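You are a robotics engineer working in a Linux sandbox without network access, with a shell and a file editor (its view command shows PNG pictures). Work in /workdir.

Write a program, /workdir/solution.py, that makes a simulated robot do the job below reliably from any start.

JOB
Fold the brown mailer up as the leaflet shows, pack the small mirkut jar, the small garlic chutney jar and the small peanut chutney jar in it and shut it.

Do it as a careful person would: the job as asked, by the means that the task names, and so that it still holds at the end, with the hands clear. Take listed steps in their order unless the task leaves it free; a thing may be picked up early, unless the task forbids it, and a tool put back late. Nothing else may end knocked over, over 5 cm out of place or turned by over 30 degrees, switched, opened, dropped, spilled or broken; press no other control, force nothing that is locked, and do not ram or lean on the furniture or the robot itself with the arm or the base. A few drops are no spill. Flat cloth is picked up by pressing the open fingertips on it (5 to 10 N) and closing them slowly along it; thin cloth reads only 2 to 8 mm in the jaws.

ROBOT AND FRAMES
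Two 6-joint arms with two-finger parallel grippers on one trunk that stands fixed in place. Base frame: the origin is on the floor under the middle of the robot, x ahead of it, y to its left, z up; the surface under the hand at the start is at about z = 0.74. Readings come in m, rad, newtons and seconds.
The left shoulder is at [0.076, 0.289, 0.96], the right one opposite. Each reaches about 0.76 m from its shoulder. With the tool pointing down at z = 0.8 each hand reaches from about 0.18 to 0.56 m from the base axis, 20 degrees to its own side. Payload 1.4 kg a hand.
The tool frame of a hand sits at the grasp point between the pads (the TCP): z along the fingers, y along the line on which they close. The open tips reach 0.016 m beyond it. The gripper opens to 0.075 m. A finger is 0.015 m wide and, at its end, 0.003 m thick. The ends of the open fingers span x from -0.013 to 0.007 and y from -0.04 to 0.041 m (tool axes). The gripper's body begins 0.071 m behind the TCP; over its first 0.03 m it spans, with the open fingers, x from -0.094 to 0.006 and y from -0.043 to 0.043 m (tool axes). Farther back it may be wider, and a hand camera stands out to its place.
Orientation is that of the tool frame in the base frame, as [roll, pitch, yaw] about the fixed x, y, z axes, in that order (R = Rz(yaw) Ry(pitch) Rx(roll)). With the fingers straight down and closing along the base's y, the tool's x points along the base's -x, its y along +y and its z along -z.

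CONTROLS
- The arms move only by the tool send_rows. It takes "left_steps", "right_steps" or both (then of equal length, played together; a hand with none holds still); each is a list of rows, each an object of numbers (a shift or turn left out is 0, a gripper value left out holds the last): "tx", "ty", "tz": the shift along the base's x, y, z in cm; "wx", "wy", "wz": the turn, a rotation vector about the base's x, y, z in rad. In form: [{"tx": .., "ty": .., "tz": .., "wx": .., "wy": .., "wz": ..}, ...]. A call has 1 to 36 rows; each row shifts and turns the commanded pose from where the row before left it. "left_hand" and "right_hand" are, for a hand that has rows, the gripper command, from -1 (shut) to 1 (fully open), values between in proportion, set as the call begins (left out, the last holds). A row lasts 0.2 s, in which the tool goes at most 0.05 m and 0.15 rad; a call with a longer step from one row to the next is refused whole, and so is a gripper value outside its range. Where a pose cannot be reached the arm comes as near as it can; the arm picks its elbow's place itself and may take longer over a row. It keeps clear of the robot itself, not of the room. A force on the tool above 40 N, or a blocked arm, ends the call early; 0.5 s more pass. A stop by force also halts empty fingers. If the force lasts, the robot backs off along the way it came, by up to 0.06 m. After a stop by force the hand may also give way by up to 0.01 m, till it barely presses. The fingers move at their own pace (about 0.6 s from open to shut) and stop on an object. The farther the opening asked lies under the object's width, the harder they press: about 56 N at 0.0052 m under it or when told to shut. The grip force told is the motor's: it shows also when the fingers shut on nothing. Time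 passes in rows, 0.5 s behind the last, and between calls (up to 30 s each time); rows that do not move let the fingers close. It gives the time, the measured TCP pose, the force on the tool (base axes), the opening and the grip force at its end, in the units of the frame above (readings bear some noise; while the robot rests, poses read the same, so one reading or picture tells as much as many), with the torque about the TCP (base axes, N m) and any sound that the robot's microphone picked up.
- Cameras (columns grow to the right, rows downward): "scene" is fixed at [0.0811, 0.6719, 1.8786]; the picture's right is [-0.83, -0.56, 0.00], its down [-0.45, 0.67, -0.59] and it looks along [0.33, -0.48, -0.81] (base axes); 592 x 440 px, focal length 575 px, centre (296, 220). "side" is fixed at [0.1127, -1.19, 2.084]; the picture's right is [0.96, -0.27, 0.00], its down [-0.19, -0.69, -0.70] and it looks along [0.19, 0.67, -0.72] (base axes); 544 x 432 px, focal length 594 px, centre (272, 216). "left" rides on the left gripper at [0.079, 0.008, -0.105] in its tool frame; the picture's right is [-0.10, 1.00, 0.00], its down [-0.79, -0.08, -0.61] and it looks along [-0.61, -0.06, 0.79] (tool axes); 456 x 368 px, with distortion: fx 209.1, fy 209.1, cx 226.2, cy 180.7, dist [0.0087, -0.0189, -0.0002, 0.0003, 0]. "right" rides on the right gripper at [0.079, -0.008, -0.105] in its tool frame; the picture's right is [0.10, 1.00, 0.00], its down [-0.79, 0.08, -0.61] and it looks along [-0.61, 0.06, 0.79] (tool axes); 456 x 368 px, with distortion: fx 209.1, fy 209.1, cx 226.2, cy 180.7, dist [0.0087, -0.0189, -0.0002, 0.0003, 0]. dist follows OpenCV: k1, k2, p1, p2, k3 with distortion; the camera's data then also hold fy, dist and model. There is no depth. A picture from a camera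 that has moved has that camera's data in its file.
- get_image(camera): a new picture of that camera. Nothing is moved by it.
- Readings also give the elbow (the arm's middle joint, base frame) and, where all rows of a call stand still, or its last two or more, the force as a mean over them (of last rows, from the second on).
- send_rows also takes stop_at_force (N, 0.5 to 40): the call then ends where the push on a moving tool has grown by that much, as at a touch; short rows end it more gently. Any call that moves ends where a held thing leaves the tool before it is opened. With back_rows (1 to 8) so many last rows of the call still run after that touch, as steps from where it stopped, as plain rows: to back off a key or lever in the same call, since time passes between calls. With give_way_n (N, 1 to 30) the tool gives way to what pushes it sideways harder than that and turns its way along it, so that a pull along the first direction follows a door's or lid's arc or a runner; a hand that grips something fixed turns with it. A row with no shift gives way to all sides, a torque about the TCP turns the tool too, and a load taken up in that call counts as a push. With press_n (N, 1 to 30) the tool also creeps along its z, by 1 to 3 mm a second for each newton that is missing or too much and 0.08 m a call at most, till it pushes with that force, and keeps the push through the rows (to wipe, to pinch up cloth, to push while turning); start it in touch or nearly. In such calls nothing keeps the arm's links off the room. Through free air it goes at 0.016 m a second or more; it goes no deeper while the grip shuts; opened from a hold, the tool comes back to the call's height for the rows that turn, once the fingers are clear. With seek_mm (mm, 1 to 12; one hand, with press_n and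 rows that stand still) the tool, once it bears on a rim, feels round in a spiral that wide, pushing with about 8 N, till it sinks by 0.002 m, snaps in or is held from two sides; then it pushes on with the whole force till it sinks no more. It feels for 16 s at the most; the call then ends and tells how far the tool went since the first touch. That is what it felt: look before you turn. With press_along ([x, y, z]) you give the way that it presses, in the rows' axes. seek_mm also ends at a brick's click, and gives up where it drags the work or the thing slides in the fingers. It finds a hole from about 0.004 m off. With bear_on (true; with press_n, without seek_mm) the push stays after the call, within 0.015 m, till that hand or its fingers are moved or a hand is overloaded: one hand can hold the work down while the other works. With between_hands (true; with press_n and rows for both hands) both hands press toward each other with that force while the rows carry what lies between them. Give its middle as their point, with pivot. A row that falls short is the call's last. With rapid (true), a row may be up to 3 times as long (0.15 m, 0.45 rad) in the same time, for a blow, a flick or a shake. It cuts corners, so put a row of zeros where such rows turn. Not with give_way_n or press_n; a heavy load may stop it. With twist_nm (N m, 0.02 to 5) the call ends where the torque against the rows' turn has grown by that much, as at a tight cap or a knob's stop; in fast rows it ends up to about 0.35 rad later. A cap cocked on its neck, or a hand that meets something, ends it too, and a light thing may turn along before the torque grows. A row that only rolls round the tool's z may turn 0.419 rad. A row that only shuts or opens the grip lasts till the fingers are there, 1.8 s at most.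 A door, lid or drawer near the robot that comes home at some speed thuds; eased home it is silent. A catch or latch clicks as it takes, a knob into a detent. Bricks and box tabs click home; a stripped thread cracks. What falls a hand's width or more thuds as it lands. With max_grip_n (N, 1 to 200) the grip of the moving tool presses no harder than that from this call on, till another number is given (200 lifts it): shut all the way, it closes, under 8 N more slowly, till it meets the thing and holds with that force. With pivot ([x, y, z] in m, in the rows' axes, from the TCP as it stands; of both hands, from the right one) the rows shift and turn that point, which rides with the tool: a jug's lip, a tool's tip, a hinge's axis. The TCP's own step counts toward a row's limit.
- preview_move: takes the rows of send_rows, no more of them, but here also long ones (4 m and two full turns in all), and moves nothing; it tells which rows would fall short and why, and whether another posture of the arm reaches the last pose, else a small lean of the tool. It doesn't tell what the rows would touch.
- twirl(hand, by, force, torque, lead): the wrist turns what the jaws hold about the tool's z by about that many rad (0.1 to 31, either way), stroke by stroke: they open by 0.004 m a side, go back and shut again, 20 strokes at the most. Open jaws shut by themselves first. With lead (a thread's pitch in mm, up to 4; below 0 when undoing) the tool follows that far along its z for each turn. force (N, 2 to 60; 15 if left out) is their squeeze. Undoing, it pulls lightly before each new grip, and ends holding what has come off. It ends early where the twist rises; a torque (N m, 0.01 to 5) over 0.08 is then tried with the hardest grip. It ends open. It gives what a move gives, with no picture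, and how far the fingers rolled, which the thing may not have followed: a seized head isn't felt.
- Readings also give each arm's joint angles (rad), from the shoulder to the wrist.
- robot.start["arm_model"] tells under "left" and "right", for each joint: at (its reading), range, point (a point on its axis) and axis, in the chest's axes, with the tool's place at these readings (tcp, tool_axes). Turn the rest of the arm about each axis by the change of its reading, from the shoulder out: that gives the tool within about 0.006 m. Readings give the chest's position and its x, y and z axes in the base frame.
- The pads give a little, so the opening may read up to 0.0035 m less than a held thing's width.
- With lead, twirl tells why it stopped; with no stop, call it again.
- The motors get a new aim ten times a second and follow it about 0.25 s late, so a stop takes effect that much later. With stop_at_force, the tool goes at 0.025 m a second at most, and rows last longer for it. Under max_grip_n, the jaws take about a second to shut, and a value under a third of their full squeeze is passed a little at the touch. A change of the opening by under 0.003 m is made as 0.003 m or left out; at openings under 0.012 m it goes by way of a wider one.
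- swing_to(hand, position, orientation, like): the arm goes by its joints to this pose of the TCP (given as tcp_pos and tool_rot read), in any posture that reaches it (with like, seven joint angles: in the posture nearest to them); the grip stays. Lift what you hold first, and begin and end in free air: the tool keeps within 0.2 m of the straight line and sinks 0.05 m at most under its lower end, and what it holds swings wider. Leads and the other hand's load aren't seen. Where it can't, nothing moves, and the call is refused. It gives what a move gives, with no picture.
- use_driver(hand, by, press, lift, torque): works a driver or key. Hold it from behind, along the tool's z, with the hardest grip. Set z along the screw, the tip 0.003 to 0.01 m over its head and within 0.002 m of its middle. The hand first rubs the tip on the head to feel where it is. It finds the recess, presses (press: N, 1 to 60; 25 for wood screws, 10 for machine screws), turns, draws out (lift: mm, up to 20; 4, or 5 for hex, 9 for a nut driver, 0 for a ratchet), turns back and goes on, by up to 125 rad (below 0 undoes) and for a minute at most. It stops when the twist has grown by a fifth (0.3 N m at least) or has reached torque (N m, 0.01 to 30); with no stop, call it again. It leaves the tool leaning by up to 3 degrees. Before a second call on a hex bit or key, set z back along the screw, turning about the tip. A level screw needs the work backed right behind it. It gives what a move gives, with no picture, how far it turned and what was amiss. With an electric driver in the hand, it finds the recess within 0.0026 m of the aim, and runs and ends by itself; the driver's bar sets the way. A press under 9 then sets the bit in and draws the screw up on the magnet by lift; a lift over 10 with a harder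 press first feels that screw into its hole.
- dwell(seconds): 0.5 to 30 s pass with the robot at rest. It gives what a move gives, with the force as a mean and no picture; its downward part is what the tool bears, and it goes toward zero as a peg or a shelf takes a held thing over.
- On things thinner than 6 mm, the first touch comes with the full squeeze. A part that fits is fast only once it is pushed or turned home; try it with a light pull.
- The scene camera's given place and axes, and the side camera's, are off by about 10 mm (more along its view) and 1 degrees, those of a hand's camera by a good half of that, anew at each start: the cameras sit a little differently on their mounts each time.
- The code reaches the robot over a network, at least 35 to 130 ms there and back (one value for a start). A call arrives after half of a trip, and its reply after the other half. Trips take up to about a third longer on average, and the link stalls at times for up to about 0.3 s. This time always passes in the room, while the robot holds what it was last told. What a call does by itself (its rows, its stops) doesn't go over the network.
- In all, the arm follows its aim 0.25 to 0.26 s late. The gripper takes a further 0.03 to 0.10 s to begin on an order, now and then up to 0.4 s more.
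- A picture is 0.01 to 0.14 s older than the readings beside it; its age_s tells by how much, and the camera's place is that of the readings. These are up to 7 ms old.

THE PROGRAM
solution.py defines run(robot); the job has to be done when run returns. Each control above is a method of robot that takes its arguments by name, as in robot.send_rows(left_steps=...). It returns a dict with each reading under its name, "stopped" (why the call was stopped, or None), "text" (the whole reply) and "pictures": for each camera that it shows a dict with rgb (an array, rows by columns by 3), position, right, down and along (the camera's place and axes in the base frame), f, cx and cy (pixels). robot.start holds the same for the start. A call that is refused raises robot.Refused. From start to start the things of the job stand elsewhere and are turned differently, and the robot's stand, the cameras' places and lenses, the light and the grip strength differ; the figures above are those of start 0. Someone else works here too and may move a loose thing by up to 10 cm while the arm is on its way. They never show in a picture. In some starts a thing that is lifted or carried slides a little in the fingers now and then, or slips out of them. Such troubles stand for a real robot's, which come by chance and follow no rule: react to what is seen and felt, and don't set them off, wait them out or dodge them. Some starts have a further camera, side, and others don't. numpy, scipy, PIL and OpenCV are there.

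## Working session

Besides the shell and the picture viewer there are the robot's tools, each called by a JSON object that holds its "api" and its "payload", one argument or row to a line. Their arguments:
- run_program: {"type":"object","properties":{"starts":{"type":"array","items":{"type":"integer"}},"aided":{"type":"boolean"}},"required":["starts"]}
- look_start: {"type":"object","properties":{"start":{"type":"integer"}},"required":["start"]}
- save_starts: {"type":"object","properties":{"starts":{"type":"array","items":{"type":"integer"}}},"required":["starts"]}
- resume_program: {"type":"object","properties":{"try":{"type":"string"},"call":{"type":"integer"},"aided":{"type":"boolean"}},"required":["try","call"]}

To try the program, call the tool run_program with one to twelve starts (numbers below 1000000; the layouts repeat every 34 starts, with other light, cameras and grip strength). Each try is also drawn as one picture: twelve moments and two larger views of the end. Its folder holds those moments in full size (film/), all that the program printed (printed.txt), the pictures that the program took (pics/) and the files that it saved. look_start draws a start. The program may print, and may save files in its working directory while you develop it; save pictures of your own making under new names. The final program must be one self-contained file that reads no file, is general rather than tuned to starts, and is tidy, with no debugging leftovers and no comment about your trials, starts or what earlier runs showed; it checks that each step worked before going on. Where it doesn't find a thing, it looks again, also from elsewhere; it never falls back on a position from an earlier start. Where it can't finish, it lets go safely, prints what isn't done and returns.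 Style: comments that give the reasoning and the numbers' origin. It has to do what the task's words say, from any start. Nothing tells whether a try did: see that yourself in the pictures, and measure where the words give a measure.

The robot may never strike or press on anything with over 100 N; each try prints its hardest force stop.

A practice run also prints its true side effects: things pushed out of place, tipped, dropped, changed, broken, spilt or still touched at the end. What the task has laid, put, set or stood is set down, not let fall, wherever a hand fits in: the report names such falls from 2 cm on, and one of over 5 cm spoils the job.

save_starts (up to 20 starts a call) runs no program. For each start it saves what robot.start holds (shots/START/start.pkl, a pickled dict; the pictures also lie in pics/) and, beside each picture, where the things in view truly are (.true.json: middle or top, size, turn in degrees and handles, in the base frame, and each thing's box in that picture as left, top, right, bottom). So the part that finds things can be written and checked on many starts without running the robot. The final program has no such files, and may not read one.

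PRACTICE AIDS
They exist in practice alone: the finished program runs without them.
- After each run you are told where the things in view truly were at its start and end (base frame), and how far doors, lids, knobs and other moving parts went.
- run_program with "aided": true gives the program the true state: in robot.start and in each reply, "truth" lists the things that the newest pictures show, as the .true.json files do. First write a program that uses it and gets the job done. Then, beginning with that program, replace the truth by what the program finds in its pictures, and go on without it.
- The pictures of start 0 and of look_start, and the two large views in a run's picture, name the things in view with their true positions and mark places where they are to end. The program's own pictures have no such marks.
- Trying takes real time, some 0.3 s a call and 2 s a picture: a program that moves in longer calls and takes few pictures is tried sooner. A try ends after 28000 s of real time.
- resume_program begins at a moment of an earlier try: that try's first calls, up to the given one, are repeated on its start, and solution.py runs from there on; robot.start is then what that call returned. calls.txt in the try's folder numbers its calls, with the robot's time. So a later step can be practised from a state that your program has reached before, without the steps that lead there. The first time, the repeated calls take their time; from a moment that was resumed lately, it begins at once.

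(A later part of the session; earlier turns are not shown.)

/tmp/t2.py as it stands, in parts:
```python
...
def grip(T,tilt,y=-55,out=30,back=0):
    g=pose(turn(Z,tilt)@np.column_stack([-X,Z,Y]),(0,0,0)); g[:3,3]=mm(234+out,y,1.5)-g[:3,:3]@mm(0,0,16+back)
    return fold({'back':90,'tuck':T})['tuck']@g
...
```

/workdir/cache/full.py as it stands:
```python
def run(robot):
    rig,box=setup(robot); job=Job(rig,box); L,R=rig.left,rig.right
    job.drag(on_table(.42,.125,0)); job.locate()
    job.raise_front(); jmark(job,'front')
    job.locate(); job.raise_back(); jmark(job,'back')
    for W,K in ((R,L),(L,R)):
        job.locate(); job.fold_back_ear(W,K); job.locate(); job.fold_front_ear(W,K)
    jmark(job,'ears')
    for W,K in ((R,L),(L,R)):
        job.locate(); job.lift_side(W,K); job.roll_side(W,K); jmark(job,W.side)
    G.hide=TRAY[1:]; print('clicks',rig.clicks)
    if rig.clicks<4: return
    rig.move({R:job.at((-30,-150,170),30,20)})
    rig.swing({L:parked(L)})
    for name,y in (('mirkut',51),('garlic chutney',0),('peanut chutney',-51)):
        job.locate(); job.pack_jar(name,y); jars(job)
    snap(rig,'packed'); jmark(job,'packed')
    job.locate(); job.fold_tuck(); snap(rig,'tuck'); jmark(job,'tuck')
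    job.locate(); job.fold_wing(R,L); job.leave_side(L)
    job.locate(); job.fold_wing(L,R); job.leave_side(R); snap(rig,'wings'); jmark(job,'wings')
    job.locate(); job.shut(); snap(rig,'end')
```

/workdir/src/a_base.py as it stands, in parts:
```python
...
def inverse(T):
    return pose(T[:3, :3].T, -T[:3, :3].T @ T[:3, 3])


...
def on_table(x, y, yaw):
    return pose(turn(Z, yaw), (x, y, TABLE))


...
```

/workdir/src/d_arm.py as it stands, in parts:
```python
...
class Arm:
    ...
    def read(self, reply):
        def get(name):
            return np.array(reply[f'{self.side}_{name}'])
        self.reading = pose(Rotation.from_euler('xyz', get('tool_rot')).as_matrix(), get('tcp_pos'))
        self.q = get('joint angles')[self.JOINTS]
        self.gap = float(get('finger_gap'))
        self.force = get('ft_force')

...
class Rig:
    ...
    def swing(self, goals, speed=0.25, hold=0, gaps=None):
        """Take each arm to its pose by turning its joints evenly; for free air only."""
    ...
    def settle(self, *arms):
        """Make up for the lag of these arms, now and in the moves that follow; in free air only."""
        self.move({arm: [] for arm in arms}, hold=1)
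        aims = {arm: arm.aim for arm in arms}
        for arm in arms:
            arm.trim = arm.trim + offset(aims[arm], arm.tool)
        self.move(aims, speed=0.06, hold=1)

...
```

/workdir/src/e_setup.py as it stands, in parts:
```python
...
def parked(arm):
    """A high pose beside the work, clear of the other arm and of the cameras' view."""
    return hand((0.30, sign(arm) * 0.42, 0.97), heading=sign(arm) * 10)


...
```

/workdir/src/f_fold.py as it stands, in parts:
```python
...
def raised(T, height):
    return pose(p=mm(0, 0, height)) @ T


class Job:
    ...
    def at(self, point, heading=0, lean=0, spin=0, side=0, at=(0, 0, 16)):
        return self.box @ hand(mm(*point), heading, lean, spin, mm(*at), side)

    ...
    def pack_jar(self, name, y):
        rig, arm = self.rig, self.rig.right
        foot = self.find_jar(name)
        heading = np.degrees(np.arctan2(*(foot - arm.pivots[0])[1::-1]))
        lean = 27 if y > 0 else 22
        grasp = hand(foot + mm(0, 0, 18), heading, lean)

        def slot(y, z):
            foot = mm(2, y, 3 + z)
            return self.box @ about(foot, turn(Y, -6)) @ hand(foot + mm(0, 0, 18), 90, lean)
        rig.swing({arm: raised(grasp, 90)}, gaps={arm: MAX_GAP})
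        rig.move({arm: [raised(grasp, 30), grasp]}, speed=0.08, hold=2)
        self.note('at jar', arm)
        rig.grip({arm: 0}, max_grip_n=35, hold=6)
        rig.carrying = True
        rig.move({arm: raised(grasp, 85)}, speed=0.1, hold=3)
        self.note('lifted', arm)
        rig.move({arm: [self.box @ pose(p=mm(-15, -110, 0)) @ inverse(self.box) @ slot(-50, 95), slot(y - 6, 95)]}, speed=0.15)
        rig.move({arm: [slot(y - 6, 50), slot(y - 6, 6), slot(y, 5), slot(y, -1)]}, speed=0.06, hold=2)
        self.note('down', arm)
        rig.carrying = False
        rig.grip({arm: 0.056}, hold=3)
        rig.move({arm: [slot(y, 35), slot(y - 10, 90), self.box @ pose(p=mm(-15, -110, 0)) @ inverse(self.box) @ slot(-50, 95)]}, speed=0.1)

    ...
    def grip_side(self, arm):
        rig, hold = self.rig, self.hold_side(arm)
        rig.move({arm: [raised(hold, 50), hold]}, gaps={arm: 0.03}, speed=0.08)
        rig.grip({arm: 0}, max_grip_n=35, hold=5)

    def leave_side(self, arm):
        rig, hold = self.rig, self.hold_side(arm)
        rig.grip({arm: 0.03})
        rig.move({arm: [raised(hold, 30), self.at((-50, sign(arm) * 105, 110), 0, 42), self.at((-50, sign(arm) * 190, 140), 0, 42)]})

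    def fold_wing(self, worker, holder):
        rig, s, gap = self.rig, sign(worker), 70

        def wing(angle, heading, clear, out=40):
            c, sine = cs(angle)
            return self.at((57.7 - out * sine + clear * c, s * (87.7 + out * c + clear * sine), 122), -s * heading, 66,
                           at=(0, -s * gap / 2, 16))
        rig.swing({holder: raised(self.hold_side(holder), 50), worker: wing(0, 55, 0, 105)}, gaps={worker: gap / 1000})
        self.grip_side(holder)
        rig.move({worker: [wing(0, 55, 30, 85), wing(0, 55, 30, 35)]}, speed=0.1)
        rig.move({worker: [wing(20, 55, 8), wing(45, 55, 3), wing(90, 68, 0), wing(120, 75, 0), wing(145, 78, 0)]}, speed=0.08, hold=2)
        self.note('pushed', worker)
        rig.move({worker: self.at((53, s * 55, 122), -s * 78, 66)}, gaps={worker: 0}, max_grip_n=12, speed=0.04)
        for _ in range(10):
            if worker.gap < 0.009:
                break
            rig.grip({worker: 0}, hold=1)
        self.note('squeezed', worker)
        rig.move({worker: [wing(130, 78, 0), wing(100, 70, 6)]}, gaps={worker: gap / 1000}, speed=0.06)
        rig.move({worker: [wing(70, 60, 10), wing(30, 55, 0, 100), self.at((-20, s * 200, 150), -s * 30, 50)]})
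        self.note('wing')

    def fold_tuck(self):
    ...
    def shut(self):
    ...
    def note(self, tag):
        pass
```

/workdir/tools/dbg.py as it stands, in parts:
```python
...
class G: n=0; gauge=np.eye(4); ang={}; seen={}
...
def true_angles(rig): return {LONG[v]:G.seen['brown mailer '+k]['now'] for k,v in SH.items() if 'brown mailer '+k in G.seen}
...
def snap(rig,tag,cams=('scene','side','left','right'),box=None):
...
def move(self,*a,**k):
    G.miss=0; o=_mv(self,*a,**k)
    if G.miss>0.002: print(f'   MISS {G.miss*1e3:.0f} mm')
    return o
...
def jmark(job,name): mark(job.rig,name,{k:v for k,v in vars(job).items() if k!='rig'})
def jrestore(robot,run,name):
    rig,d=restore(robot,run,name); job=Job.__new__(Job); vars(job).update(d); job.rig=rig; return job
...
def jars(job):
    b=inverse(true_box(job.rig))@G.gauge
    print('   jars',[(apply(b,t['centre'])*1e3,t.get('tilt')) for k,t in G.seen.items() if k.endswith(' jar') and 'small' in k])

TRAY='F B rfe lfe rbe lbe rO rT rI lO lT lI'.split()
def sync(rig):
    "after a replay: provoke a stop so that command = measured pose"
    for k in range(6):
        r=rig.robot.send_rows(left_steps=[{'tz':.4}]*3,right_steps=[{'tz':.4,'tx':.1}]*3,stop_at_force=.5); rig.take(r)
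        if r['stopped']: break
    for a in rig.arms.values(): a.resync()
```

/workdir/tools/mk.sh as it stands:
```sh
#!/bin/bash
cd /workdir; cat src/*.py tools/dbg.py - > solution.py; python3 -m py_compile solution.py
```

{"api": "run_program", "payload": {
  "starts": [0],
  "aided": true
}}

```text
start 0: the program ran to its end; ended at 321 s after 116 calls; force stops 0; side effects: none; picture: runs/060_start0/film.png
truly, at the start (base frame, m): brown mailer middle [0.384, 0.118, 0.741], turned -84.0 degrees; small mirkut jar middle [0.551, -0.104, 0.766], turned -152.0 degrees; brown mailer inside top [0.388, 0.118, 0.743], turned -84.0 degrees; small garlic chutney jar middle [0.563, -0.185, 0.766], turned -152.0 degrees; small peanut chutney jar middle [0.575, -0.266, 0.766], turned -152.0 degrees; brown mailer front wall middle [0.295, 0.108, 0.741], turned to 0.0 degrees (shut 90.0, open 0.0); brown mailer right front ear middle [0.309, -0.011, 0.741], turned to -0.0 degrees (shut 90.0, open 0.0); brown mailer right outer wall middle [0.398, -0.014, 0.741], turned to -0.0 degrees (shut 90.0, open 0.0); brown mailer left front ear middle [0.283, 0.228, 0.741], turned to -0.0 degrees (shut 90.0, open 0.0); brown mailer right wall top middle [0.402, -0.05, 0.741], turned to 0.0 degrees (shut 90.0, open 0.0); brown mailer back wall middle [0.474, 0.127, 0.741], turned to -0.0 degrees (shut 90.0, open 0.0); brown mailer left outer wall middle [0.37, 0.249, 0.741], turned to -0.0 degrees (shut 90.0, open 0.0); brown mailer right back ear middle [0.485, 0.008, 0.741], turned to 0.0 degrees (shut 90.0, open 0.0); rice tin middle [0.365, -0.585, 0.762], turned -90.0 degrees; brown mailer right inner wall middle [0.406, -0.086, 0.741], turned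 to 0.0 degrees (shut 90.0, open 0.0); brown mailer left wall top middle [0.366, 0.286, 0.741], turned to 0.0 degrees (shut 90.0, open 0.0)
truly, at the end (base frame, m): brown mailer middle [0.397, 0.106, 0.741], turned -87.0 degrees; small mirkut jar middle [0.551, -0.104, 0.766], turned -152.0 degrees; brown mailer inside top [0.401, 0.106, 0.743], turned -87.0 degrees; small garlic chutney jar middle [0.563, -0.185, 0.766], turned -152.0 degrees; small peanut chutney jar middle [0.575, -0.266, 0.766], turned -152.0 degrees; brown mailer left inner wall middle [0.391, 0.214, 0.811], turned to 71.0 degrees (shut 90.0, open 0.0); brown mailer left wall top middle [0.389, 0.246, 0.797], turned to 39.7 degrees (shut 90.0, open 0.0); brown mailer right front ear middle [0.366, 0.001, 0.777], turned to 72.8 degrees (shut 90.0, open 0.0); brown mailer left lid wing middle [0.46, 0.221, 0.863], turned to 1.2 degrees (shut 90.0, open 0.0); brown mailer lid middle [0.467, 0.11, 0.863], turned to 2.7 degrees (shut 90.0, open 0.0); brown mailer right lid wing middle [0.474, -0.002, 0.863], turned to -0.8 degrees (shut 90.0, open 0.0); brown mailer left front ear middle [0.356, 0.201, 0.777], turned to 84.1 degrees (shut 90.0, open 0.0); brown mailer left outer wall middle [0.39, 0.225, 0.768], turned to 50.9 degrees (shut 90.0, open 0.0); brown mailer front wall middle [0.336, 0.102, 0.774], turned to 82.5 degrees (shut 90.0, open 0.0); brown mailer back wall middle [0.458, 0.109, 0.775], turned to 82.4 degrees (shut 90.0, open 0.0); brown mailer left back ear middle [0.427, 0.206, 0.777], turned to 81.1 degrees (shut 90.0, open 0.0)
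truly, parts that move: brown mailer front wall turns from 90 (shut) to 0 (open) degrees: 0 at the start, -0.8 to 143.9 on the way, 82.5 at the end; brown mailer right front ear turns from 90 (shut) to 0 (open) degrees: -0 at the start, -20.5 to 143.2 on the way, 72.8 at the end; brown mailer right outer wall turns from 90 (shut) to 0 (open) degrees: -0 at the start, -0.2 to 2.5 on the way, 0 at the end; brown mailer left front ear turns from 90 (shut) to 0 (open) degrees: -0 at the start, -20.5 to 144.3 on the way, 84.1 at the end; brown mailer right wall top turns from 90 (shut) to 0 (open) degrees: 0 at the start, 0 to 29.1 on the way, 14.4 at the end; brown mailer back wall turns from 90 (shut) to 0 (open) degrees: -0 at the start, -0 to 148.9 on the way, 82.4 at the end; brown mailer left outer wall turns from 90 (shut) to 0 (open) degrees: -0 at the start, -0 to 90.4 on the way, 50.9 at the end; brown mailer right back ear turns from 90 (shut) to 0 (open) degrees: 0 at the start, -30 to 33.2 on the way, -2 at the end
OP stopped in row 6 (left hand): the held thing left the tool; the commanded pose is now the measured one
   extra {'stopped in row 4 (left hand)': 'the held thing left the tool; the commanded pose is now the measured one'}
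   STOP stopped in row 4 (left hand): the held thing left the tool; the commanded pose is now the measured one
[299] closed: (403,110,0) y1 t0 F=82 B=81 rfe=73 lfe=90 rbe=-2 lbe=90 rT~14 rI~7 lO=90 lT=58 lI=119 L~3
    l tip[33.1 94.  38.9] lag[-3.  -4.7 -0.9][-1.   0.4 -0.9] F[ 2.9  0.9 -1.5] g11.1
[301] palm: (403,110,0) y1 t0 F=82 B=81 rfe=73 lfe=90 rbe=-2 lbe=90 rT~14 rI~7 lO=90 lT=59 lI=119 L~3
    l tip[30.5 96.6 20.8] lag[-23.7   7.2 -24.3][ 1.7  5.6 -0.2] F[-0.   0.4 11. ] g10.8
[303] squeezed: (403,110,0) y1 t0 F=82 B=81 rfe=73 lfe=90 rbe=-2 lbe=90 rT~14 rI~7 lO=90 lT=60 lI=119 L~3
    l tip[30.4 96.8 20.6] lag[-23.6   7.1 -24.2][ 1.4  5.6 -0.1] F[-4.9  1.6 12.4] g8.7
[305] press 20: (403,110,0) y1 t0 F=82 B=81 rfe=73 lfe=90 rbe=-2 lbe=90 rT~14 rI~7 lO=90 lT=61 lI=119 L~3
    l tip[29.5 99.2 19.7] lag[-63.5  18.9 -51.6][ 4.3 14.  -0.7] F[-3.4 -0.1 24. ] g8.7
[306] loose: (403,110,0) y1 t0 F=82 B=82 rfe=73 lfe=90 rbe=-2 lbe=90 rT~14 rI~7 lO=90 lT=64 lI=111 L~3
    l tip[29.8 97.4 19.6] lag[-63.7  20.7 -51.6][ 4.7 14.1 -0.8] F[-4.4 -0.4 24.3] g13.8
[308] squeezed: (403,110,0) y1 t0 F=82 B=82 rfe=73 lfe=90 rbe=-2 lbe=90 rT~14 rI~7 lO=90 lT=66 lI=114 L~3
    l tip[30.1 99.2 19.5] lag[-64.1  18.9 -51.5][ 4.3 14.3 -0.5] F[-4.1  1.5 24.4] g8.7
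[310] press 26: (403,110,0) y1 t0 F=82 B=82 rfe=73 lfe=90 rbe=-2 lbe=90 rT~14 rI~7 lO=90 lT=66 lI=114 L~3
    l tip[ 24.9 102.   14.2] lag[-80.3  23.6 -58. ][ 5.4 17.6 -0.8] F[-2.7 -0.7 26.2] g8.4
[311] loose: (403,110,0) y1 t0 F=82 B=82 rfe=73 lfe=90 rbe=-2 lbe=90 rT~14 rI~7 lO=90 lT=70 lI=106 L~3
    l tip[25.6 99.9 14.3] lag[-81.1  25.7 -58. ][ 5.4 17.7 -0.8] F[-2.7 -0.8 24.7] g13.5
[313] squeezed: (403,110,0) y1 t0 F=82 B=82 rfe=73 lfe=90 rbe=-2 lbe=90 rT~14 rI~7 lO=90 lT=70 lI=110 L~3
    l tip[ 25.8 101.5  14.2] lag[-81.3  24.1 -58. ][ 5.2 17.6 -0.8] F[-3.8  0.8 25.3] g8.7
[315] press 32: (403,110,0) y1 t0 F=82 B=82 rfe=73 lfe=90 rbe=-2 lbe=90 rT~14 rI~7 lO=90 lT=70 lI=110 L~3
    l tip[ 23.3 102.9  12.8] lag[-100.7   30.3  -66.5][ 6.6 21.7 -0.9] F[-2.8  0.9 30.4] g8.7
[316] loose: (403,110,0) y1 t0 F=82 B=82 rfe=73 lfe=90 rbe=-2 lbe=90 rT~14 rI~7 lO=90 lT=70 lI=109 L~3
    l tip[ 23.5 101.4  13.1] lag[-100.9   31.8  -66.8][ 6.7 21.8 -1. ] F[-2.3 -1.5 30.4] g13.5
== left call 116
clicks 0
```

```bash
cd /workdir; ls runs | tail -3; grep -v "extra\|STOP" runs/060_start0/printed.txt | cut -c1-170 | head -70
```

```text
058_start0
059_start0
060_start0
[6] dragged: (398,126,0) y5 t0 
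    l tip[16.  13.7  5.6] lag[ 16.2   7.5 -22.3][ 0.8 -3.5 -0.4] F[-5.7 -1.9 12.1] g74.7
[32] lifted: (421,128,45) y5 t51 F=5 B=51 rO=2 lO=2
[62] front held: (404,126,0) y5 t0 F=144 B=21 rfe=-20 lfe=-20
    r tip[ -3.  -53.9  31.3] lag[ 16.5 -27.6 -32. ][-5.4 -3.5 -2. ] F[-5.7  0.2 10.6] g30.9
[64] front: (404,126,0) y5 t0 F=85 B=21 rfe=-8 lfe=-8
== front call 24
[80] hooked: (404,126,0) y5 t0 F~85 B=112 rfe=-8 lfe=-8 L=8
    l tip[-30.8  56.5 182.4] lag[-4.3 -1.9  0.6][ 0.1  1.  -0.2] F[ 6.2  1.2 -1.1] g0.0
[83] slid: (404,126,0) y5 t0 F=85 B=138 rfe=-8 lfe~-8 rbe=-4 lbe=-3 L=8
    l tip[-9.5 50.2 64.3] lag[-11.    3.5 -12.3][ 1.8  2.8 -0.3] F[-2.8  1.8  4.9] g0.0
[97] back held: (404,126,0) y5 t0 F=69 B=149 rfe~-8 lfe=-8 rbe=-30 lbe=-30 L=10
    l tip[-22.2  52.2  47.7] lag[-32.6  12.8 -22.1][ 4.3  6.7 -0.8] F[ 3.2  0.1 10.4] g0.0
[105] back: (402,126,1) y6 t0 F=68 B=89 rfe=-8 lfe=-8 rbe=-14 lbe~-14 L=4
== back call 35
[112] ready: (406,111,0) y4 t0 F=69 B=84 rfe~-8 lfe=-8 rbe=-14 lbe=-14 L~4
[115] hooked: (401,111,0) y1 t0 F=69 B=88 rfe~-8 lfe=-8 rbe=33 lbe=-14 L~4
[119] again: (401,111,0) y0 t0 F=69 B=72 rfe~-8 lfe=-8 rbe=-15 lbe=-14 L~4
[126] ear held: (401,111,0) y0 t0 F=69 B=72 rfe~-8 lfe=-8 rbe=-2 lbe=-14
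[157] front ear: (402,110,1) y1 t0 F=86 B~72 rfe=82 lfe=-8 rbe=-2 lbe=-14
[166] ready: (402,110,0) y1 t0 F=86 B=76 rfe=82 lfe~-8 rbe=-2 lbe=-8
[169] hooked: (402,110,0) y1 t0 F=86 B=91 rfe=82 lfe=-8 rbe=-2 lbe=67
[173] again: (402,110,0) y1 t0 F=86 B=83 rfe=82 lfe~-8 rbe=-2 lbe=32
[181] ear held: (403,110,0) y0 t0 F=86 B=75 rfe=82 lfe=-8 rbe=-2 lbe=140
[212] front ear: (402,111,0) y1 t0 F=86 B~75 rfe=82 lfe=83 rbe=-2 lbe=81 L~2
[220] nudged: (401,111,0) y1 t0 F=86 B=89 rfe=82 lfe=83 rbe=-2 lbe~81 L~2
== ears call 72
[233] a14: (402,110,0) y1 t0 F=86 B=82 rfe=82 lfe=83 rbe=-2 lbe=81 rT=29 rI=25 L~3
[236] swept: (402,110,0) y1 t0 F=86 B=82 rfe=82 lfe=83 rbe~-2 lbe=81 rT~29 rI~25 L=3
    r tip[ -4.4 -54.7 126.3] lag[-0.7  1.7 -1.1][ 0.1 -0.3 -0.2] F[-1.8 -2.1  0.6] g52.5
[239] free: (402,110,0) y1 t0 F=86 B=82 rfe~82 lfe=83 rbe~-2 lbe=81 rT=14 rI=7 L=3
[243] down: (402,110,0) y1 t0 F=86 B=82 rfe=82 lfe=83 rbe=-2 lbe=81 rT=14 rI~7 L~3
    r tip[ 27.8 -75.5  37. ] lag[-4.4 -4.4 -6.8][-0.5 -0.1 -0.3] F[0.1 0.2 1. ] g52.5
[244] 34: (402,110,0) y1 t0 F=86 B=82 rfe=82 lfe=83 rbe=-2 lbe=81 rT=14 rI~7 L~3
    r tip[ 29.  -86.5  36.7] lag[ 0.9 -2.5  1.2][ 0.2 -0.6 -0.4] F[2.  3.  0.4] g33.9
[247] closed: (402,110,0) y1 t0 F=86 B=82 rfe=82 lfe=83 rbe=-2 lbe=81 rT=14 rI~7 L~3
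    r tip[ 30.2 -88.3  37.3] lag[-0.3 -0.7  0.6][ 0.1 -0.5 -0.2] F[ 1.2  0.8 -0.2] g11.4
[249] palm: (402,110,0) y1 t0 F=92 B=82 rfe=77 lfe=83 rbe=-2 lbe=81 rT=14 rI=7 L~3
    r tip[  32.4 -100.9   18.1] lag[-20.9 -14.4 -29.2][-3.4  4.7  0.6] F[1.9 1.  5.5] g11.4
[251] squeezed: (402,110,0) y1 t0 F=92 B=82 rfe=82 lfe=83 rbe=-2 lbe=81 rT=14 rI=7 L~3
    r tip[  34.4 -102.8   17.4] lag[-22.8 -12.6 -28.5][-2.9  4.9  0.8] F[ 0.7 -2.8  5.4] g0.0
[253] press 20: (401,109,0) y1 t0 F=92 B=82 rfe=81 lfe=83 rbe=-2 lbe=81 rT=14 rI=7 L~3
    r tip[  29.8 -106.6    5.5] lag[-51.9 -41.9 -55.7][-8.7 11.1  1.3] F[ 1.8 -3.9 13.4] g0.0
[254] loose: (401,109,0) y1 t0 F=92 B=82 rfe=73 lfe=83 rbe=-2 lbe=81 rT=14 rI=7 L~3
    r tip[  29.9 -105.7    5.4] lag[-51.9 -42.8 -55.5][-9.  11.3  1.4] F[ 3.5  1.  12.7] g13.8
[256] squeezed: (401,109,0) y1 t0 F=92 B=82 rfe=78 lfe=83 rbe=-2 lbe=81 rT=14 rI=7 L~3
    r tip[  31.  -108.7    5.1] lag[-53.1 -39.9 -55.2][-8.5 11.3  1.5] F[ 3.1 -1.4 13.2] g0.0
[258] press 26: (401,109,0) y1 t0 F=92 B=82 rfe=78 lfe=83 rbe=-2 lbe=81 rT=14 rI=7 L~3
    r tip[  28.2 -110.7    2.2] lag[-68.2 -55.5 -68.8][-11.4  14.5   1.4] F[ 3.4  0.4 18.6] g0.0
[259] loose: (401,109,0) y1 t0 F=92 B=82 rfe=69 lfe=83 rbe=-2 lbe=81 rT=14 rI=7 L~3
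    r tip[  29.1 -113.7    2.8] lag[-69.  -52.7 -69.3][-10.5  14.8   1.7] F[ 2.1 -0.9 19.7] g14.1
[261] squeezed: (401,109,0) y1 t0 F=92 B=82 rfe=78 lfe=83 rbe=-2 lbe=81 rT=14 rI=7 L~3
    r tip[  30.8 -110.1    2.5] lag[-70.6 -56.1 -68.9][-11.7  15.2   1.8] F[ 2.9  0.5 17.1] g0.0
[263] press 32: (401,109,0) y1 t0 F=92 B=82 rfe=78 lfe=83 rbe=-2 lbe=81 rT=14 rI=7 L~3
    r tip[  29.  -110.5    0.2] lag[-87.2 -73.8 -81. ][-14.7  18.7   1.8] F[ 4.5  0.8 23.1] g0.0
[264] loose: (401,109,0) y1 t0 F=92 B=82 rfe=67 lfe=83 rbe=-2 lbe=81 rT=14 rI=7 L~3
    r tip[  29.1 -116.6    0.4] lag[-87.2 -68.2 -81.1][-13.1  19.4   2.1] F[ 2.4 -0.7 23.4] g13.8
== right call 93
[280] a14: (402,109,0) y0 t0 F=82 B=79 rfe=73 lfe=83 rbe=-2 lbe=81 rT=14 rI~7 lO=7 lT=16 lI=16 L~3
[284] swept: (402,109,0) y0 t0 F=82 B=79 rfe=73 lfe=90 rbe=-2 lbe~81 rT~14 rI~7 lO=90 lT=12 lI=11 L=3
    l tip[ -4.2  56.4 127.4] lag[-0.8 -3.3 -2.3][-0.5 -0.1  0.2] F[-0.7  1.6  1.5] g52.5
[287] free: (402,109,0) y0 t0 F=82 B=79 rfe=73 lfe~90 rbe=-2 lbe~81 rT=14 rI~7 lO=43 lT=4 lI=4 L=3
[291] down: (402,109,0) y0 t0 F=81 B=79 rfe=73 lfe=89 rbe=-2 lbe=91 rT~14 rI~7 lO=89 lT=67 lI=64 L~3
    l tip[32.2 74.8 40.7] lag[-10.1   4.5  -9.5][ 0.4  2.2 -0.3] F[-0.4 -0.2  2.2] g51.9
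[292] 34: (402,109,0) y0 t0 F=81 B=79 rfe=73 lfe=92 rbe=-2 lbe=94 rT~14 rI~7 lO=90 lT=64 lI=84 L~3
    l tip[32.9 85.  39.4] lag[-2.8  4.  -1.2][0.  0.8 0.1] F[ 3.2 -1.2  1.5] g32.1
[299] closed: (403,110,0) y1 t0 F=82 B=81 rfe=73 lfe=90 rbe=-2 lbe=90 rT~14 rI~7 lO=90 lT=58 lI=119 L~3
    l tip[33.1 94.  38.9] lag[-3.  -4.7 -0.9][-1.   0.4 -0.9] F[ 2.9  0.9 -1.5] g11.1
[301] palm: (403,110,0) y1 t0 F=82 B=81 rfe=73 lfe=90 rbe=-2 lbe=90 rT~14 rI~7 lO=90 lT=59 lI=119 L~3
    l tip[30.5 96.6 20.8] lag[-23.7   7.2 -24.3][ 1.7  5.6 -0.2] F[-0.   0.4 11. ] g10.8
```

```bash
cd /workdir; sed -n '/^def run/,$p' runs/057_start0/solution.py; grep -v "extra\|STOP" runs/052_start0/printed.txt | tail -4 | cut -c1-200; grep -v "extra\|STOP" runs/054_start0/printed.txt | head -24 | cut -c1-200
```

```text
def run(robot):
    job=jrestore(robot,'054','wings'); rig=job.rig; L,R=rig.left,rig.right; G.hide=TRAY[1:]
    sync(rig); job.locate()
    rig.move({R:pose(p=(.04,0,-.004))@R.aim},speed=.05); job.locate()
    job.leave_side(R); job.locate(); jmark(job,'free')
    job.shut(); snap(rig,'end')
    l tip[ 21.6 104.8  10.6] lag[-85.8  38.1 -55.1][ 7.7 18.5  0.1] F[-5.2  1.8 34.2] g9.0
[312] loose: (390,120,0) y6 t0 F=89 B=89 rfe~90 lfe=90 rbe~90 lbe=90 rO=90 rT=81 rI=98 lO=90 lT=93 lI=86
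    l tip[ 21.6 103.1  10.3] lag[-85.8  39.8 -54.8][ 7.8 18.5  0.1] F[-4.8  0.5 33.8] g14.1
== box call 119
[325] at jar: (390,120,0) y6 t0 F=89 B=89 rfe~90 lfe=90 rbe~90 lbe~90 rO=90 rT=81 rI=98 lO~90 lT=93 lI~86
    r tip[ 129.5 -241.8   16.4] lag[7.1 2.7 5.6][-1.9 -0.4 -0.3] F[0.5 1.  0.6] g75.0
[330] lifted: (390,120,0) y6 t0 F~89 B=89 rfe~90 lfe=90 rbe~90 lbe~90 rO=90 rT=81 rI=98 lO~90 lT=93 lI~86
    r tip[ 123.1 -242.3   87.9] lag[13.   3.1 18.9][-1.6 -2.4 -0.5] F[ 0.1  0.4 -1.7] g43.5
[337] down: (388,121,0) y5 t0 F=89 B=89 rfe~90 lfe=90 rbe~90 lbe=90 rO=90 rT=81 rI=98 lO=90 lT=93 lI=86
    r tip[-8.4 47.  14.2] lag[7.9 3.9 5.5][ 0.6 -2.2 -0.4] F[-1.9 -3.9  1.7] g43.5
   jars [(array([-5.4, 51.5, 25. ]), 0), (array([ 158.3, -316.8,   26. ]), 0), (array([ 164.6, -398.5,   26. ]), 0)]
[348] at jar: (383,120,0) y4 t0 F~89 B~89 rfe~90 lfe=90 rbe~90 lbe=90 rO=90 rT=81 rI=98 lO=90 lT=93 lI=86
    r tip[ 148.2 -316.1   17.4] lag[ 9.9 -0.1  4.6][-2.3 -0.5 -0.9] F[-1.2 -0.2  0.6] g74.4
[352] lifted: (383,120,0) y4 t0 F~89 B~89 rfe~90 lfe=90 rbe~90 lbe=90 rO=90 rT=81 rI=98 lO=90 lT=93 lI=86
    r tip[ 142.1 -319.    88. ] lag[15.7  2.7 18.8][-1.9 -2.  -0.2] F[ 0.2  0.4 -1.7] g42.9
[360] down: (382,120,0) y4 t0 F=89 B=89 rfe~90 lfe=90 rbe~90 lbe=90 rO=90 rT=81 rI=98 lO=90 lT=93 lI=86
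    r tip[-10.5  -4.2  15.9] lag[9.9 4.  3.8][ 0.8 -2.6 -0.2] F[-0.  -0.9  2.2] g42.9
   jars [(array([-5.2, 52.2, 25. ]), 0), (array([-8.9,  3.3, 25. ]), 0), (array([ 182.5, -390.6,   26. ]), 0)]
[369] at jar: (379,118,0) y2 t0 F~89 B~89 rfe~90 lfe=90 rbe~90 lbe=90 rO=90 rT~81 rI~98 lO=90 lT=93 lI=86
    r tip[ 174.  -389.7   18.5] lag[ 8.4 -0.3  3.5][-2.1 -0.2 -0.5] F[-0.  -0.4  1.4] g75.0
[374] lifted: (379,118,0) y2 t0 F~89 B~89 rfe~90 lfe=90 rbe~90 lbe=90 rO~90 rT=81 rI~98 lO=90 lT=93 lI=86
    r tip[ 169.8 -390.6   90.2] lag[12.2  0.6 16.6][-2.1 -1.7 -0.3] F[ 0.4  0.3 -2.3] g43.5
[381] down: (378,118,0) y2 t0 F=89 B=89 rfe~90 lfe=90 rbe~90 lbe~90 rO=90 rT=81 rI=98 lO=90 lT=93 lI=86 L=-2
    r tip[-10.  -55.5  14.8] lag[9.6 4.4 5. ][ 0.4 -2.2 -0.2] F[-0.9 -2.9  1.3] g43.5
   jars [(array([-5.1, 51.1, 25. ]), 0), (array([-8.9,  3.2, 25. ]), 0), (array([ -6.9, -49.9,  25. ]), 0)]
== packed call 149
[398] pushed: (376,120,0) y1 t0 F=89 B~89 rfe~90 lfe=90 rbe=90 lbe~90 rO=90 rT=81 rI=98 lO=90 lT=93 lI=87 L=-2 rW=129
    r tip[ 56.2 -67.  110.3] lag[12.1  4.8 11.5][ 0.3 -2.5 -1.5] F[-3.1 -2.7  0.1] g69.6
```

```bash
cd /workdir; python3 - <<'E'
s=open('src/f_fold.py').read()
s=s.replace("""        rig.move({arm: [raised(grasp, 30), grasp]}, speed=0.08, hold=2)
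""","""        rig.move({arm: raised(grasp, 45)}, speed=0.1)
        rig.settle(arm)
        rig.move({arm: grasp}, speed=0.08, hold=2)
""")
s=s.replace("""        rig.move({arm: [slot(y - 6, 50), slot(y - 6, 6), slot(y, 5), slot(y, -1)]}, speed=0.06, hold=2)
""","""        rig.move({arm: slot(y - 6, 75)}, speed=0.06)
        rig.settle(arm)
        rig.move({arm: [slot(y - 6, 6), slot(y, 5), slot(y, -1)]}, speed=0.06, hold=2)
""")
open('src/f_fold.py','w').write(s)
E
tools/mk.sh <<'E'
def run(robot):
    job=jrestore(robot,'052','box'); rig=job.rig; L,R=rig.left,rig.right
    sync(rig); job.locate(); job.note('begin'); G.hide=TRAY[1:]
    rig.move({R:job.at((-30,-150,170),30,20)})
    hold=job.at((0,95,45),0,25); rig.move({L:[raised(hold,70),hold]},gaps={L:.035},speed=.08); rig.grip({L:0},max_grip_n=30,hold=5)
    rig.move({L:on_table(.43,.12,0)@inverse(job.box)@hold},speed=.06,hold=2); rig.grip({L:.035}); rig.move({L:raised(L.aim,90)})
    rig.swing({L:parked(L)}); job.locate(); job.note('moved'); jmark(job,'box')
    for name,y in (('mirkut',51),('garlic chutney',0),('peanut chutney',-51)):
        job.locate(); job.pack_jar(name,y); jars(job)
    snap(rig,'packed'); jmark(job,'packed')
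    rig.swing({L:job.at((-20,150,150),0,30)})
    job.locate(); job.fold_tuck(); snap(rig,'tuck'); jmark(job,'tuck')
    job.locate(); job.fold_wing(R,L); job.leave_side(L)
    job.locate(); job.fold_wing(L,R); job.leave_side(R); snap(rig,'wings'); jmark(job,'wings')
    job.locate(); job.shut(); snap(rig,'end')
E
```

```text
(no output)
```

{"api": "resume_program", "payload": {
  "try": "052_start0",
  "call": 119,
  "aided": true
}}

```text
start 0: the program ran to its end; ended at 536 s after 120 calls; force stops 0; side effects: none; picture: runs/061_start0/film.png
truly, at the start (base frame, m): brown mailer middle [0.384, 0.118, 0.741], turned -84.0 degrees; small mirkut jar middle [0.551, -0.104, 0.766], turned -152.0 degrees; brown mailer inside top [0.388, 0.118, 0.743], turned -84.0 degrees; small garlic chutney jar middle [0.563, -0.185, 0.766], turned -152.0 degrees; small peanut chutney jar middle [0.575, -0.266, 0.766], turned -152.0 degrees; brown mailer front wall middle [0.295, 0.108, 0.741], turned to 0.0 degrees (shut 90.0, open 0.0); brown mailer right front ear middle [0.309, -0.011, 0.741], turned to -0.0 degrees (shut 90.0, open 0.0); brown mailer right outer wall middle [0.398, -0.014, 0.741], turned to -0.0 degrees (shut 90.0, open 0.0); brown mailer left front ear middle [0.283, 0.228, 0.741], turned to -0.0 degrees (shut 90.0, open 0.0); brown mailer right wall top middle [0.402, -0.05, 0.741], turned to 0.0 degrees (shut 90.0, open 0.0); brown mailer back wall middle [0.474, 0.127, 0.741], turned to -0.0 degrees (shut 90.0, open 0.0); brown mailer left outer wall middle [0.37, 0.249, 0.741], turned to -0.0 degrees (shut 90.0, open 0.0); brown mailer right back ear middle [0.485, 0.008, 0.741], turned to 0.0 degrees (shut 90.0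, open 0.0); rice tin middle [0.365, -0.585, 0.762], turned -90.0 degrees; brown mailer right inner wall middle [0.406, -0.086, 0.741], turned to 0.0 degrees (shut 90.0, open 0.0); brown mailer left wall top middle [0.366, 0.286, 0.741], turned to 0.0 degrees (shut 90.0, open 0.0)
truly, at the end (base frame, m): brown mailer middle [0.352, 0.122, 0.741], turned -68.0 degrees; small mirkut jar middle [0.333, 0.168, 0.765], turned -67.0 degrees; brown mailer inside top [0.355, 0.123, 0.743], turned -68.0 degrees; small garlic chutney jar middle [0.54, -0.228, 0.766], turned 128.0 degrees; small peanut chutney jar middle [0.373, 0.059, 0.765], turned -40.0 degrees; brown mailer lid middle [0.393, 0.138, 0.862], turned to 10.0 degrees (shut 90.0, open 0.0); brown mailer right lid wing middle [0.402, 0.049, 0.858], turned to 92.5 degrees (shut 90.0, open 0.0); brown mailer right wall top middle [0.387, 0.033, 0.809], turned to 80.0 degrees (shut 90.0, open 0.0); brown mailer tuck flap middle [0.358, 0.124, 0.903], turned to 104.3 degrees (shut 90.0, open 0.0); brown mailer right front ear middle [0.358, 0.022, 0.773], turned to 89.5 degrees (shut 90.0, open 0.0); brown mailer right inner wall middle [0.386, 0.037, 0.777], turned to 99.3 degrees (shut 90.0, open 0.0); brown mailer right outer wall middle [0.388, 0.03, 0.775], turned to 89.7 degrees (shut 90.0, open 0.0); brown mailer left lid wing middle [0.343, 0.236, 0.86], turned to 26.1 degrees (shut 90.0, open 0.0); brown mailer front wall middle [0.3, 0.101, 0.775], turned to 90.5 degrees (shut 90.0, open 0.0); brown mailer back wall middle [0.404, 0.142, 0.775], turned to 91.1 degrees (shut 90.0, open 0.0); brown mailer left wall top middle [0.316, 0.21, 0.808], turned to 91.6 degrees (shut 90.0, open 0.0)
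truly, parts that move: brown mailer front wall turns from 90 (shut) to 0 (open) degrees: 0 at the start, -0.9 to 159.1 on the way, 90.5 at the end; brown mailer right front ear turns from 90 (shut) to 0 (open) degrees: -0 at the start, -71.8 to 145 on the way, 89.5 at the end; brown mailer right outer wall turns from 90 (shut) to 0 (open) degrees: -0 at the start, -0 to 90.4 on the way, 89.7 at the end; brown mailer left front ear turns from 90 (shut) to 0 (open) degrees: -0 at the start, -71.8 to 144.3 on the way, 89.5 at the end; brown mailer right wall top turns from 90 (shut) to 0 (open) degrees: 0 at the start, 0 to 82 on the way, 80 at the end; brown mailer back wall turns from 90 (shut) to 0 (open) degrees: -0 at the start, -0 to 148.2 on the way, 91.1 at the end; brown mailer left outer wall turns from 90 (shut) to 0 (open) degrees: -0 at the start, -0.5 to 90.4 on the way, 89.6 at the end; brown mailer right back ear turns from 90 (shut) to 0 (open) degrees: 0 at the start, -27.8 to 140.3 on the way, 89.5 at the end

    r tip[ 71.9 -77.4 112.8] lag[-2.6 14.9  8.7][ 1.7 -1.1  2. ] F[-2.1 -4.9  0.9] g70.2
[474] squeezed: (444,141,0) y3 t0 F~90 rW=172 T~104
    r tip[ 59.1 -64.1 112. ] lag[-5.7  8.8  9.5][1.8 0.2 1.6] F[-0.2 -2.6  0.3] g5.7
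[478] wing: (444,140,1) y3 t0 F=90 rW=93 T~104
[495] pushed: (449,128,0) y1 t0 F=90 rW=93 lW=53 T~104
    l tip[ 85.1  89.5 120.7] lag[-15.  -26.6   0.6][-4.1  3.6 -2.9] F[-0.2  5.7  1.5] g69.6
[499] squeezed: (448,129,1) y2 t0 F=90 L=5 rW=93 lW=32 T~104
    l tip[ 61.4  66.  121.4] lag[ -7.9 -10.8   0.3][-1.5  1.6 -1.1] F[ 9.3  5.5 -1.5] g0.0
[503] wing: (434,144,0) y6 t0 F=90 L=2 rW=93 lW=27 T=104
== wings call 220
[518] lowered: (426,147,1) y10 t0 F=90 L=26 rW=93 lW=26 T=104
    l tip[ 15.9  20.4 133.5] lag[-26.4   0.2 -12.8][1.3 6.7 0.1] F[6.8 1.6 2.2] g0.0
    r tip[-64.2   1.4  51.2] lag[ 2.1 -1.3  3.7][-0.3 -0.5 -0.1] F[-1.2 -1.6  1.1] g0.0
[520] nudged: (398,141,0) y16 t0 F=90 L=13 rW=93 lW=26 T=111
    l tip[  3.3  21.3 128.5] lag[-14.4  -0.6  -7.8][1.  3.9 0.1] F[1.7 1.3 2.2] g0.0
    r tip[-36.2 -11.4 106.1] lag[ 8.5 -3.5  8. ][ 0.5 -1.7 -1.6] F[-3.1 -2.5  0.1] g0.0
[522] lid 50: (398,141,0) y16 t0 F=90 L=14 rW=93 lW=26 T=116
    l tip[  1.8  20.5 128.5] lag[-19.5   0.9 -16. ][1.5 4.3 0. ] F[5.8 2.9 6.9] g0.0
    r tip[-34.1 -10.7 100.8] lag[ 3.7 -2.9  4.5][ 0.6 -1.3 -0.9] F[-0.6 -0.3  0.2] g0.0
[522] lid 57: (398,141,0) y16 t0 F=90 L=17 rW=93 lW=26 T=118
    l tip[ -0.7  20.1 127.8] lag[-21.4   1.8 -22.9][ 1.8  5.2 -0.7] F[2.3 2.  9.5] g0.0
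    r tip[-35.2 -11.3  94.4] lag[ 2.1 -1.1  2.1][ 0.3 -0.9 -0.7] F[-0.5 -0.3  1.2] g0.0
[524] lid 65: (398,141,0) y16 t0 F=90 L=18 rW=93 lW=26 T=111
    l tip[ -2.   19.6 127.7] lag[-23.9   2.8 -32.3][ 2.3  5.1 -0.9] F[ 2.6  1.8 11. ] g0.0
    r tip[-36.8 -11.6  86. ] lag[-1.  -0.1 -1.8][-0.  -0.3 -0.3] F[-0.3 -1.   1.4] g0.0
[527] in: (374,137,0) y23 t0 F=90 L=15 rW=93 lW=26 T=104
    l tip[-16.4  20.2  98.5] lag[-12.3   2.8 -11.7][ 1.5  3.3 -0.1] F[-0.6  1.4  3. ] g0.0
[529] pressed 5: (358,125,0) y23 t0 F~90 L=20 rW=92 lW=26 T=104
    l tip[-22.4  22.7  65.7] lag[-7.8  1.  -4.6][ 1.2  1.6 -0.3] F[-1.1  1.9  0.7] g0.0
[530] pressed 12: (358,125,0) y23 t0 F~90 L=20 rW=92 lW=26 T=104
    l tip[-23.8  23.2  63. ] lag[-16.    8.7 -17.8][ 3.   3.1 -0.8] F[0.3 1.6 7. ] g0.0
[532] pressed 18: (358,125,0) y23 t0 F~90 L=21 rW=92 lW=26 T=103
    l tip[-25.3  23.1  61.9] lag[-23.2  15.9 -29.7][ 4.8  4.7 -1.1] F[-0.2  1.2 14.6] g0.0
[535] released: (352,122,0) y22 t0 F=90 L=10 rW=92 lW=26 T=104
```

```bash
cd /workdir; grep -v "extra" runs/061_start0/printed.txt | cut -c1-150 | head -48
```

```text
   STOP stopped in row 2 (right hand): the force on the tool changed by as much as was asked; the commanded pose now lies on the row's line, as far al
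[318] begin: (390,120,0) y6 t0 F~89 B~89 rfe=90 lfe=90 rbe=90 lbe~90 rO=90 rT=81 rI=98 lO=90 lT=93 lI~86
[332] moved: (438,129,0) y1 t0 F=89
== box call 127
[338] at jar: (438,129,0) y1 t0 F=89
    r tip[ 109.5 -234.9   20.6] lag[-0.5 -0.1  1.4][0.1 0.1 0. ] F[-0.2 -0.   0.5] g75.0
[343] lifted: (438,129,0) y1 t0 F=89
    r tip[ 104.2 -235.8   93.5] lag[ 4.3  0.7 13.3][ 0.6 -1.5  0.1] F[ 0.1 -0.3 -1.8] g43.8
   MISS 5 mm
   MISS 2 mm
[353] down: (438,129,0) y1 t0 F=89
    r tip[-2.5 52.  19.6] lag[ 2.7 -1.1  0.3][ 0.1  0.2 -0. ] F[-1.6 -2.6 -1. ] g43.8
   MISS 3 mm
   jars [(array([-1.3, 50.1, 25. ]), 0), (array([ 118. , -318.3,   26. ]), 0), (array([ 127.1, -399.7,   26. ]), 0)]
[365] at jar: (434,129,0) y2 t0 F~89
    r tip[ 119.6 -318.    21.5] lag[-1.7 -0.3  0.5][ 0.2 -0.2 -0. ] F[-1.4  0.3  1. ] g74.7
   STOP stopped in row 8 (right hand): the held thing left the tool; the commanded pose is now the measured one
[370] lifted: (434,129,0) y2 t0 F~89
    r tip[ 118.3 -319.4  100.4] lag[0. 0. 0.][0. 0. 0.] F[4.9 2.1 1.7] g15.9
[380] down: (434,129,0) y2 t0 F=89
    r tip[ 1.1  0.8 23.3] lag[-0.8 -0.8 -3.4][-0.   0.4  0. ] F[-0.4  0.2  0.8] g0.0
   jars [(array([-2.1, 49. , 25. ]), 0), (array([ 106.6, -364.9,   27. ]), 93), (array([ 136. , -399.4,   26. ]), 0)]
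[392] at jar: (433,129,0) y1 t0 F~89
    r tip[ 144.9 -399.3   30.5] lag[-8.4 -0.2 -8.3][-0.   1.8  0.1] F[0.5 0.  1.9] g74.7
[398] lifted: (433,129,0) y1 t0 F~89
    r tip[ 131.3 -399.7   95.8] lag[ 4.5  0.2 11.1][ 0.1 -1.1  0.2] F[ 1.3 -0.2 -1.9] g42.3
[407] down: (433,129,0) y1 t0 F=89 L=-2
    r tip[ -1.  -51.3  26.3] lag[ 1.1  0.2 -6.4][ 0.2  0.1 -0.1] F[-0.9 -2.7  1.6] g42.3
   jars [(array([-2.1, 49. , 25. ]), 0), (array([ 100.8, -358.8,   26. ]), 93), (array([  0.9, -62. ,  25. ]), 0)]
== packed call 173
[422] tuck gripped: (433,129,1) y1 t0 F~89
    r tip[ 58.3 -49.7 210.1] lag[-1.8 -0.2 -0.1][-0.2 -0.4  0.2] F[-2.6 -1.4  1.5] g2.1
[426] twisted: (442,133,0) y1 t0 F=89 L=4 T=82
    r tip[ 26.8 -49.1 182.9] lag[ -5.8  -5.8 -36.1][-4.2  5.  -0.1] F[-2.  -2.3  6.7] g2.1
[429] taken: (442,133,1) y1 t0 F~89 L=4 T=82
    l tip[ 46.2  46.4 186.5] lag[  0.7   1.5 -22.1][ 1.7  0.9 -0.6] F[ 7.7  0.9 11.5] g50.1
    r tip[ 26.7 -49.1 182.5] lag[ -5.7  -5.8 -35.7][-4.   5.1  0. ] F[-1.5 -0.6  3.2] g2.1
[432] handed over: (442,133,0) y1 t0 F~89 L=5 T=86
    l tip[ 44.7  46.2 182.7] lag[  2.1   1.7 -18.3][ 1.7  0.5 -0.7] F[0.3 1.3 6.4] g50.1
[434] pushed: (459,135,0) y-4 t0 F=89 T=130
    l tip[ 68.4  49.4 137.1] lag[ 9.5  2.4 -2.1][ 1.2 -2.4 -0.4] F[-3.7 -0.9  0.8] g50.1
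[438] squeezed: (441,128,1) y1 t1 F~89 L=2 T=172
    l tip[ 56.4  45.6 140.2] lag[-3.3 -3.6  2.8][-0.3  0.2 -0.2] F[ 9.4  0.3 -0.7] g7.8
[450] held: (441,128,1) y1 t1 F~89 L=2 T=172
    l tip[ 56.3  45.4 139.9] lag[-3.2 -3.3  3.1][-0.3  0.2 -0.1] F[-0.4  0.6 -0.1] g7.8
[453] tuck: (441,128,0) y1 t0 F~89 T=104
== tuck call 192
[468] pushed: (445,142,1) y3 t0 F=90 rW=103 T~104
```

```bash
cd /workdir; python3 - <<'E'
s=open('src/f_fold.py').read()
s=s.replace("""        self.grip_side(holder)
        rig.move({worker: [wing(0, 55, 30, 85), wing(0, 55, 30, 35)]}, speed=0.1)
""","""        self.grip_side(holder)
        self.locate()
        self.note('held', holder)
        rig.move({worker: wing(0, 55, 30, 85)}, speed=0.1)
        rig.settle(worker)
        rig.move({worker: wing(0, 55, 30, 35)}, speed=0.1)
""")
s=s.replace("""        rig.move({arm: [raised(hold, 50), hold]}, gaps={arm: 0.03}, speed=0.08)
        rig.grip({arm: 0}, max_grip_n=35, hold=5)
""","""        rig.move({arm: raised(hold, 35)}, gaps={arm: 0.03}, speed=0.08)
        rig.settle(arm)
        rig.move({arm: hold}, speed=0.08)
        rig.grip({arm: 0}, max_grip_n=35, hold=5)
""")
open('src/f_fold.py','w').write(s)
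E
tools/mk.sh <<'E'
def run(robot):
    job=jrestore(robot,'061','tuck'); rig=job.rig; L,R=rig.left,rig.right
    G.hide=TRAY[1:]
    job.locate(); job.fold_wing(R,L); job.locate(); job.leave_side(L)
    job.locate(); job.fold_wing(L,R); job.locate(); job.leave_side(R); snap(rig,'wings'); jmark(job,'wings')
    if min(true_angles(rig)[k] for k in('left wing','right wing'))<85: return
    job.locate(); job.shut(); snap(rig,'end')
E
```

```text
(no output)
```

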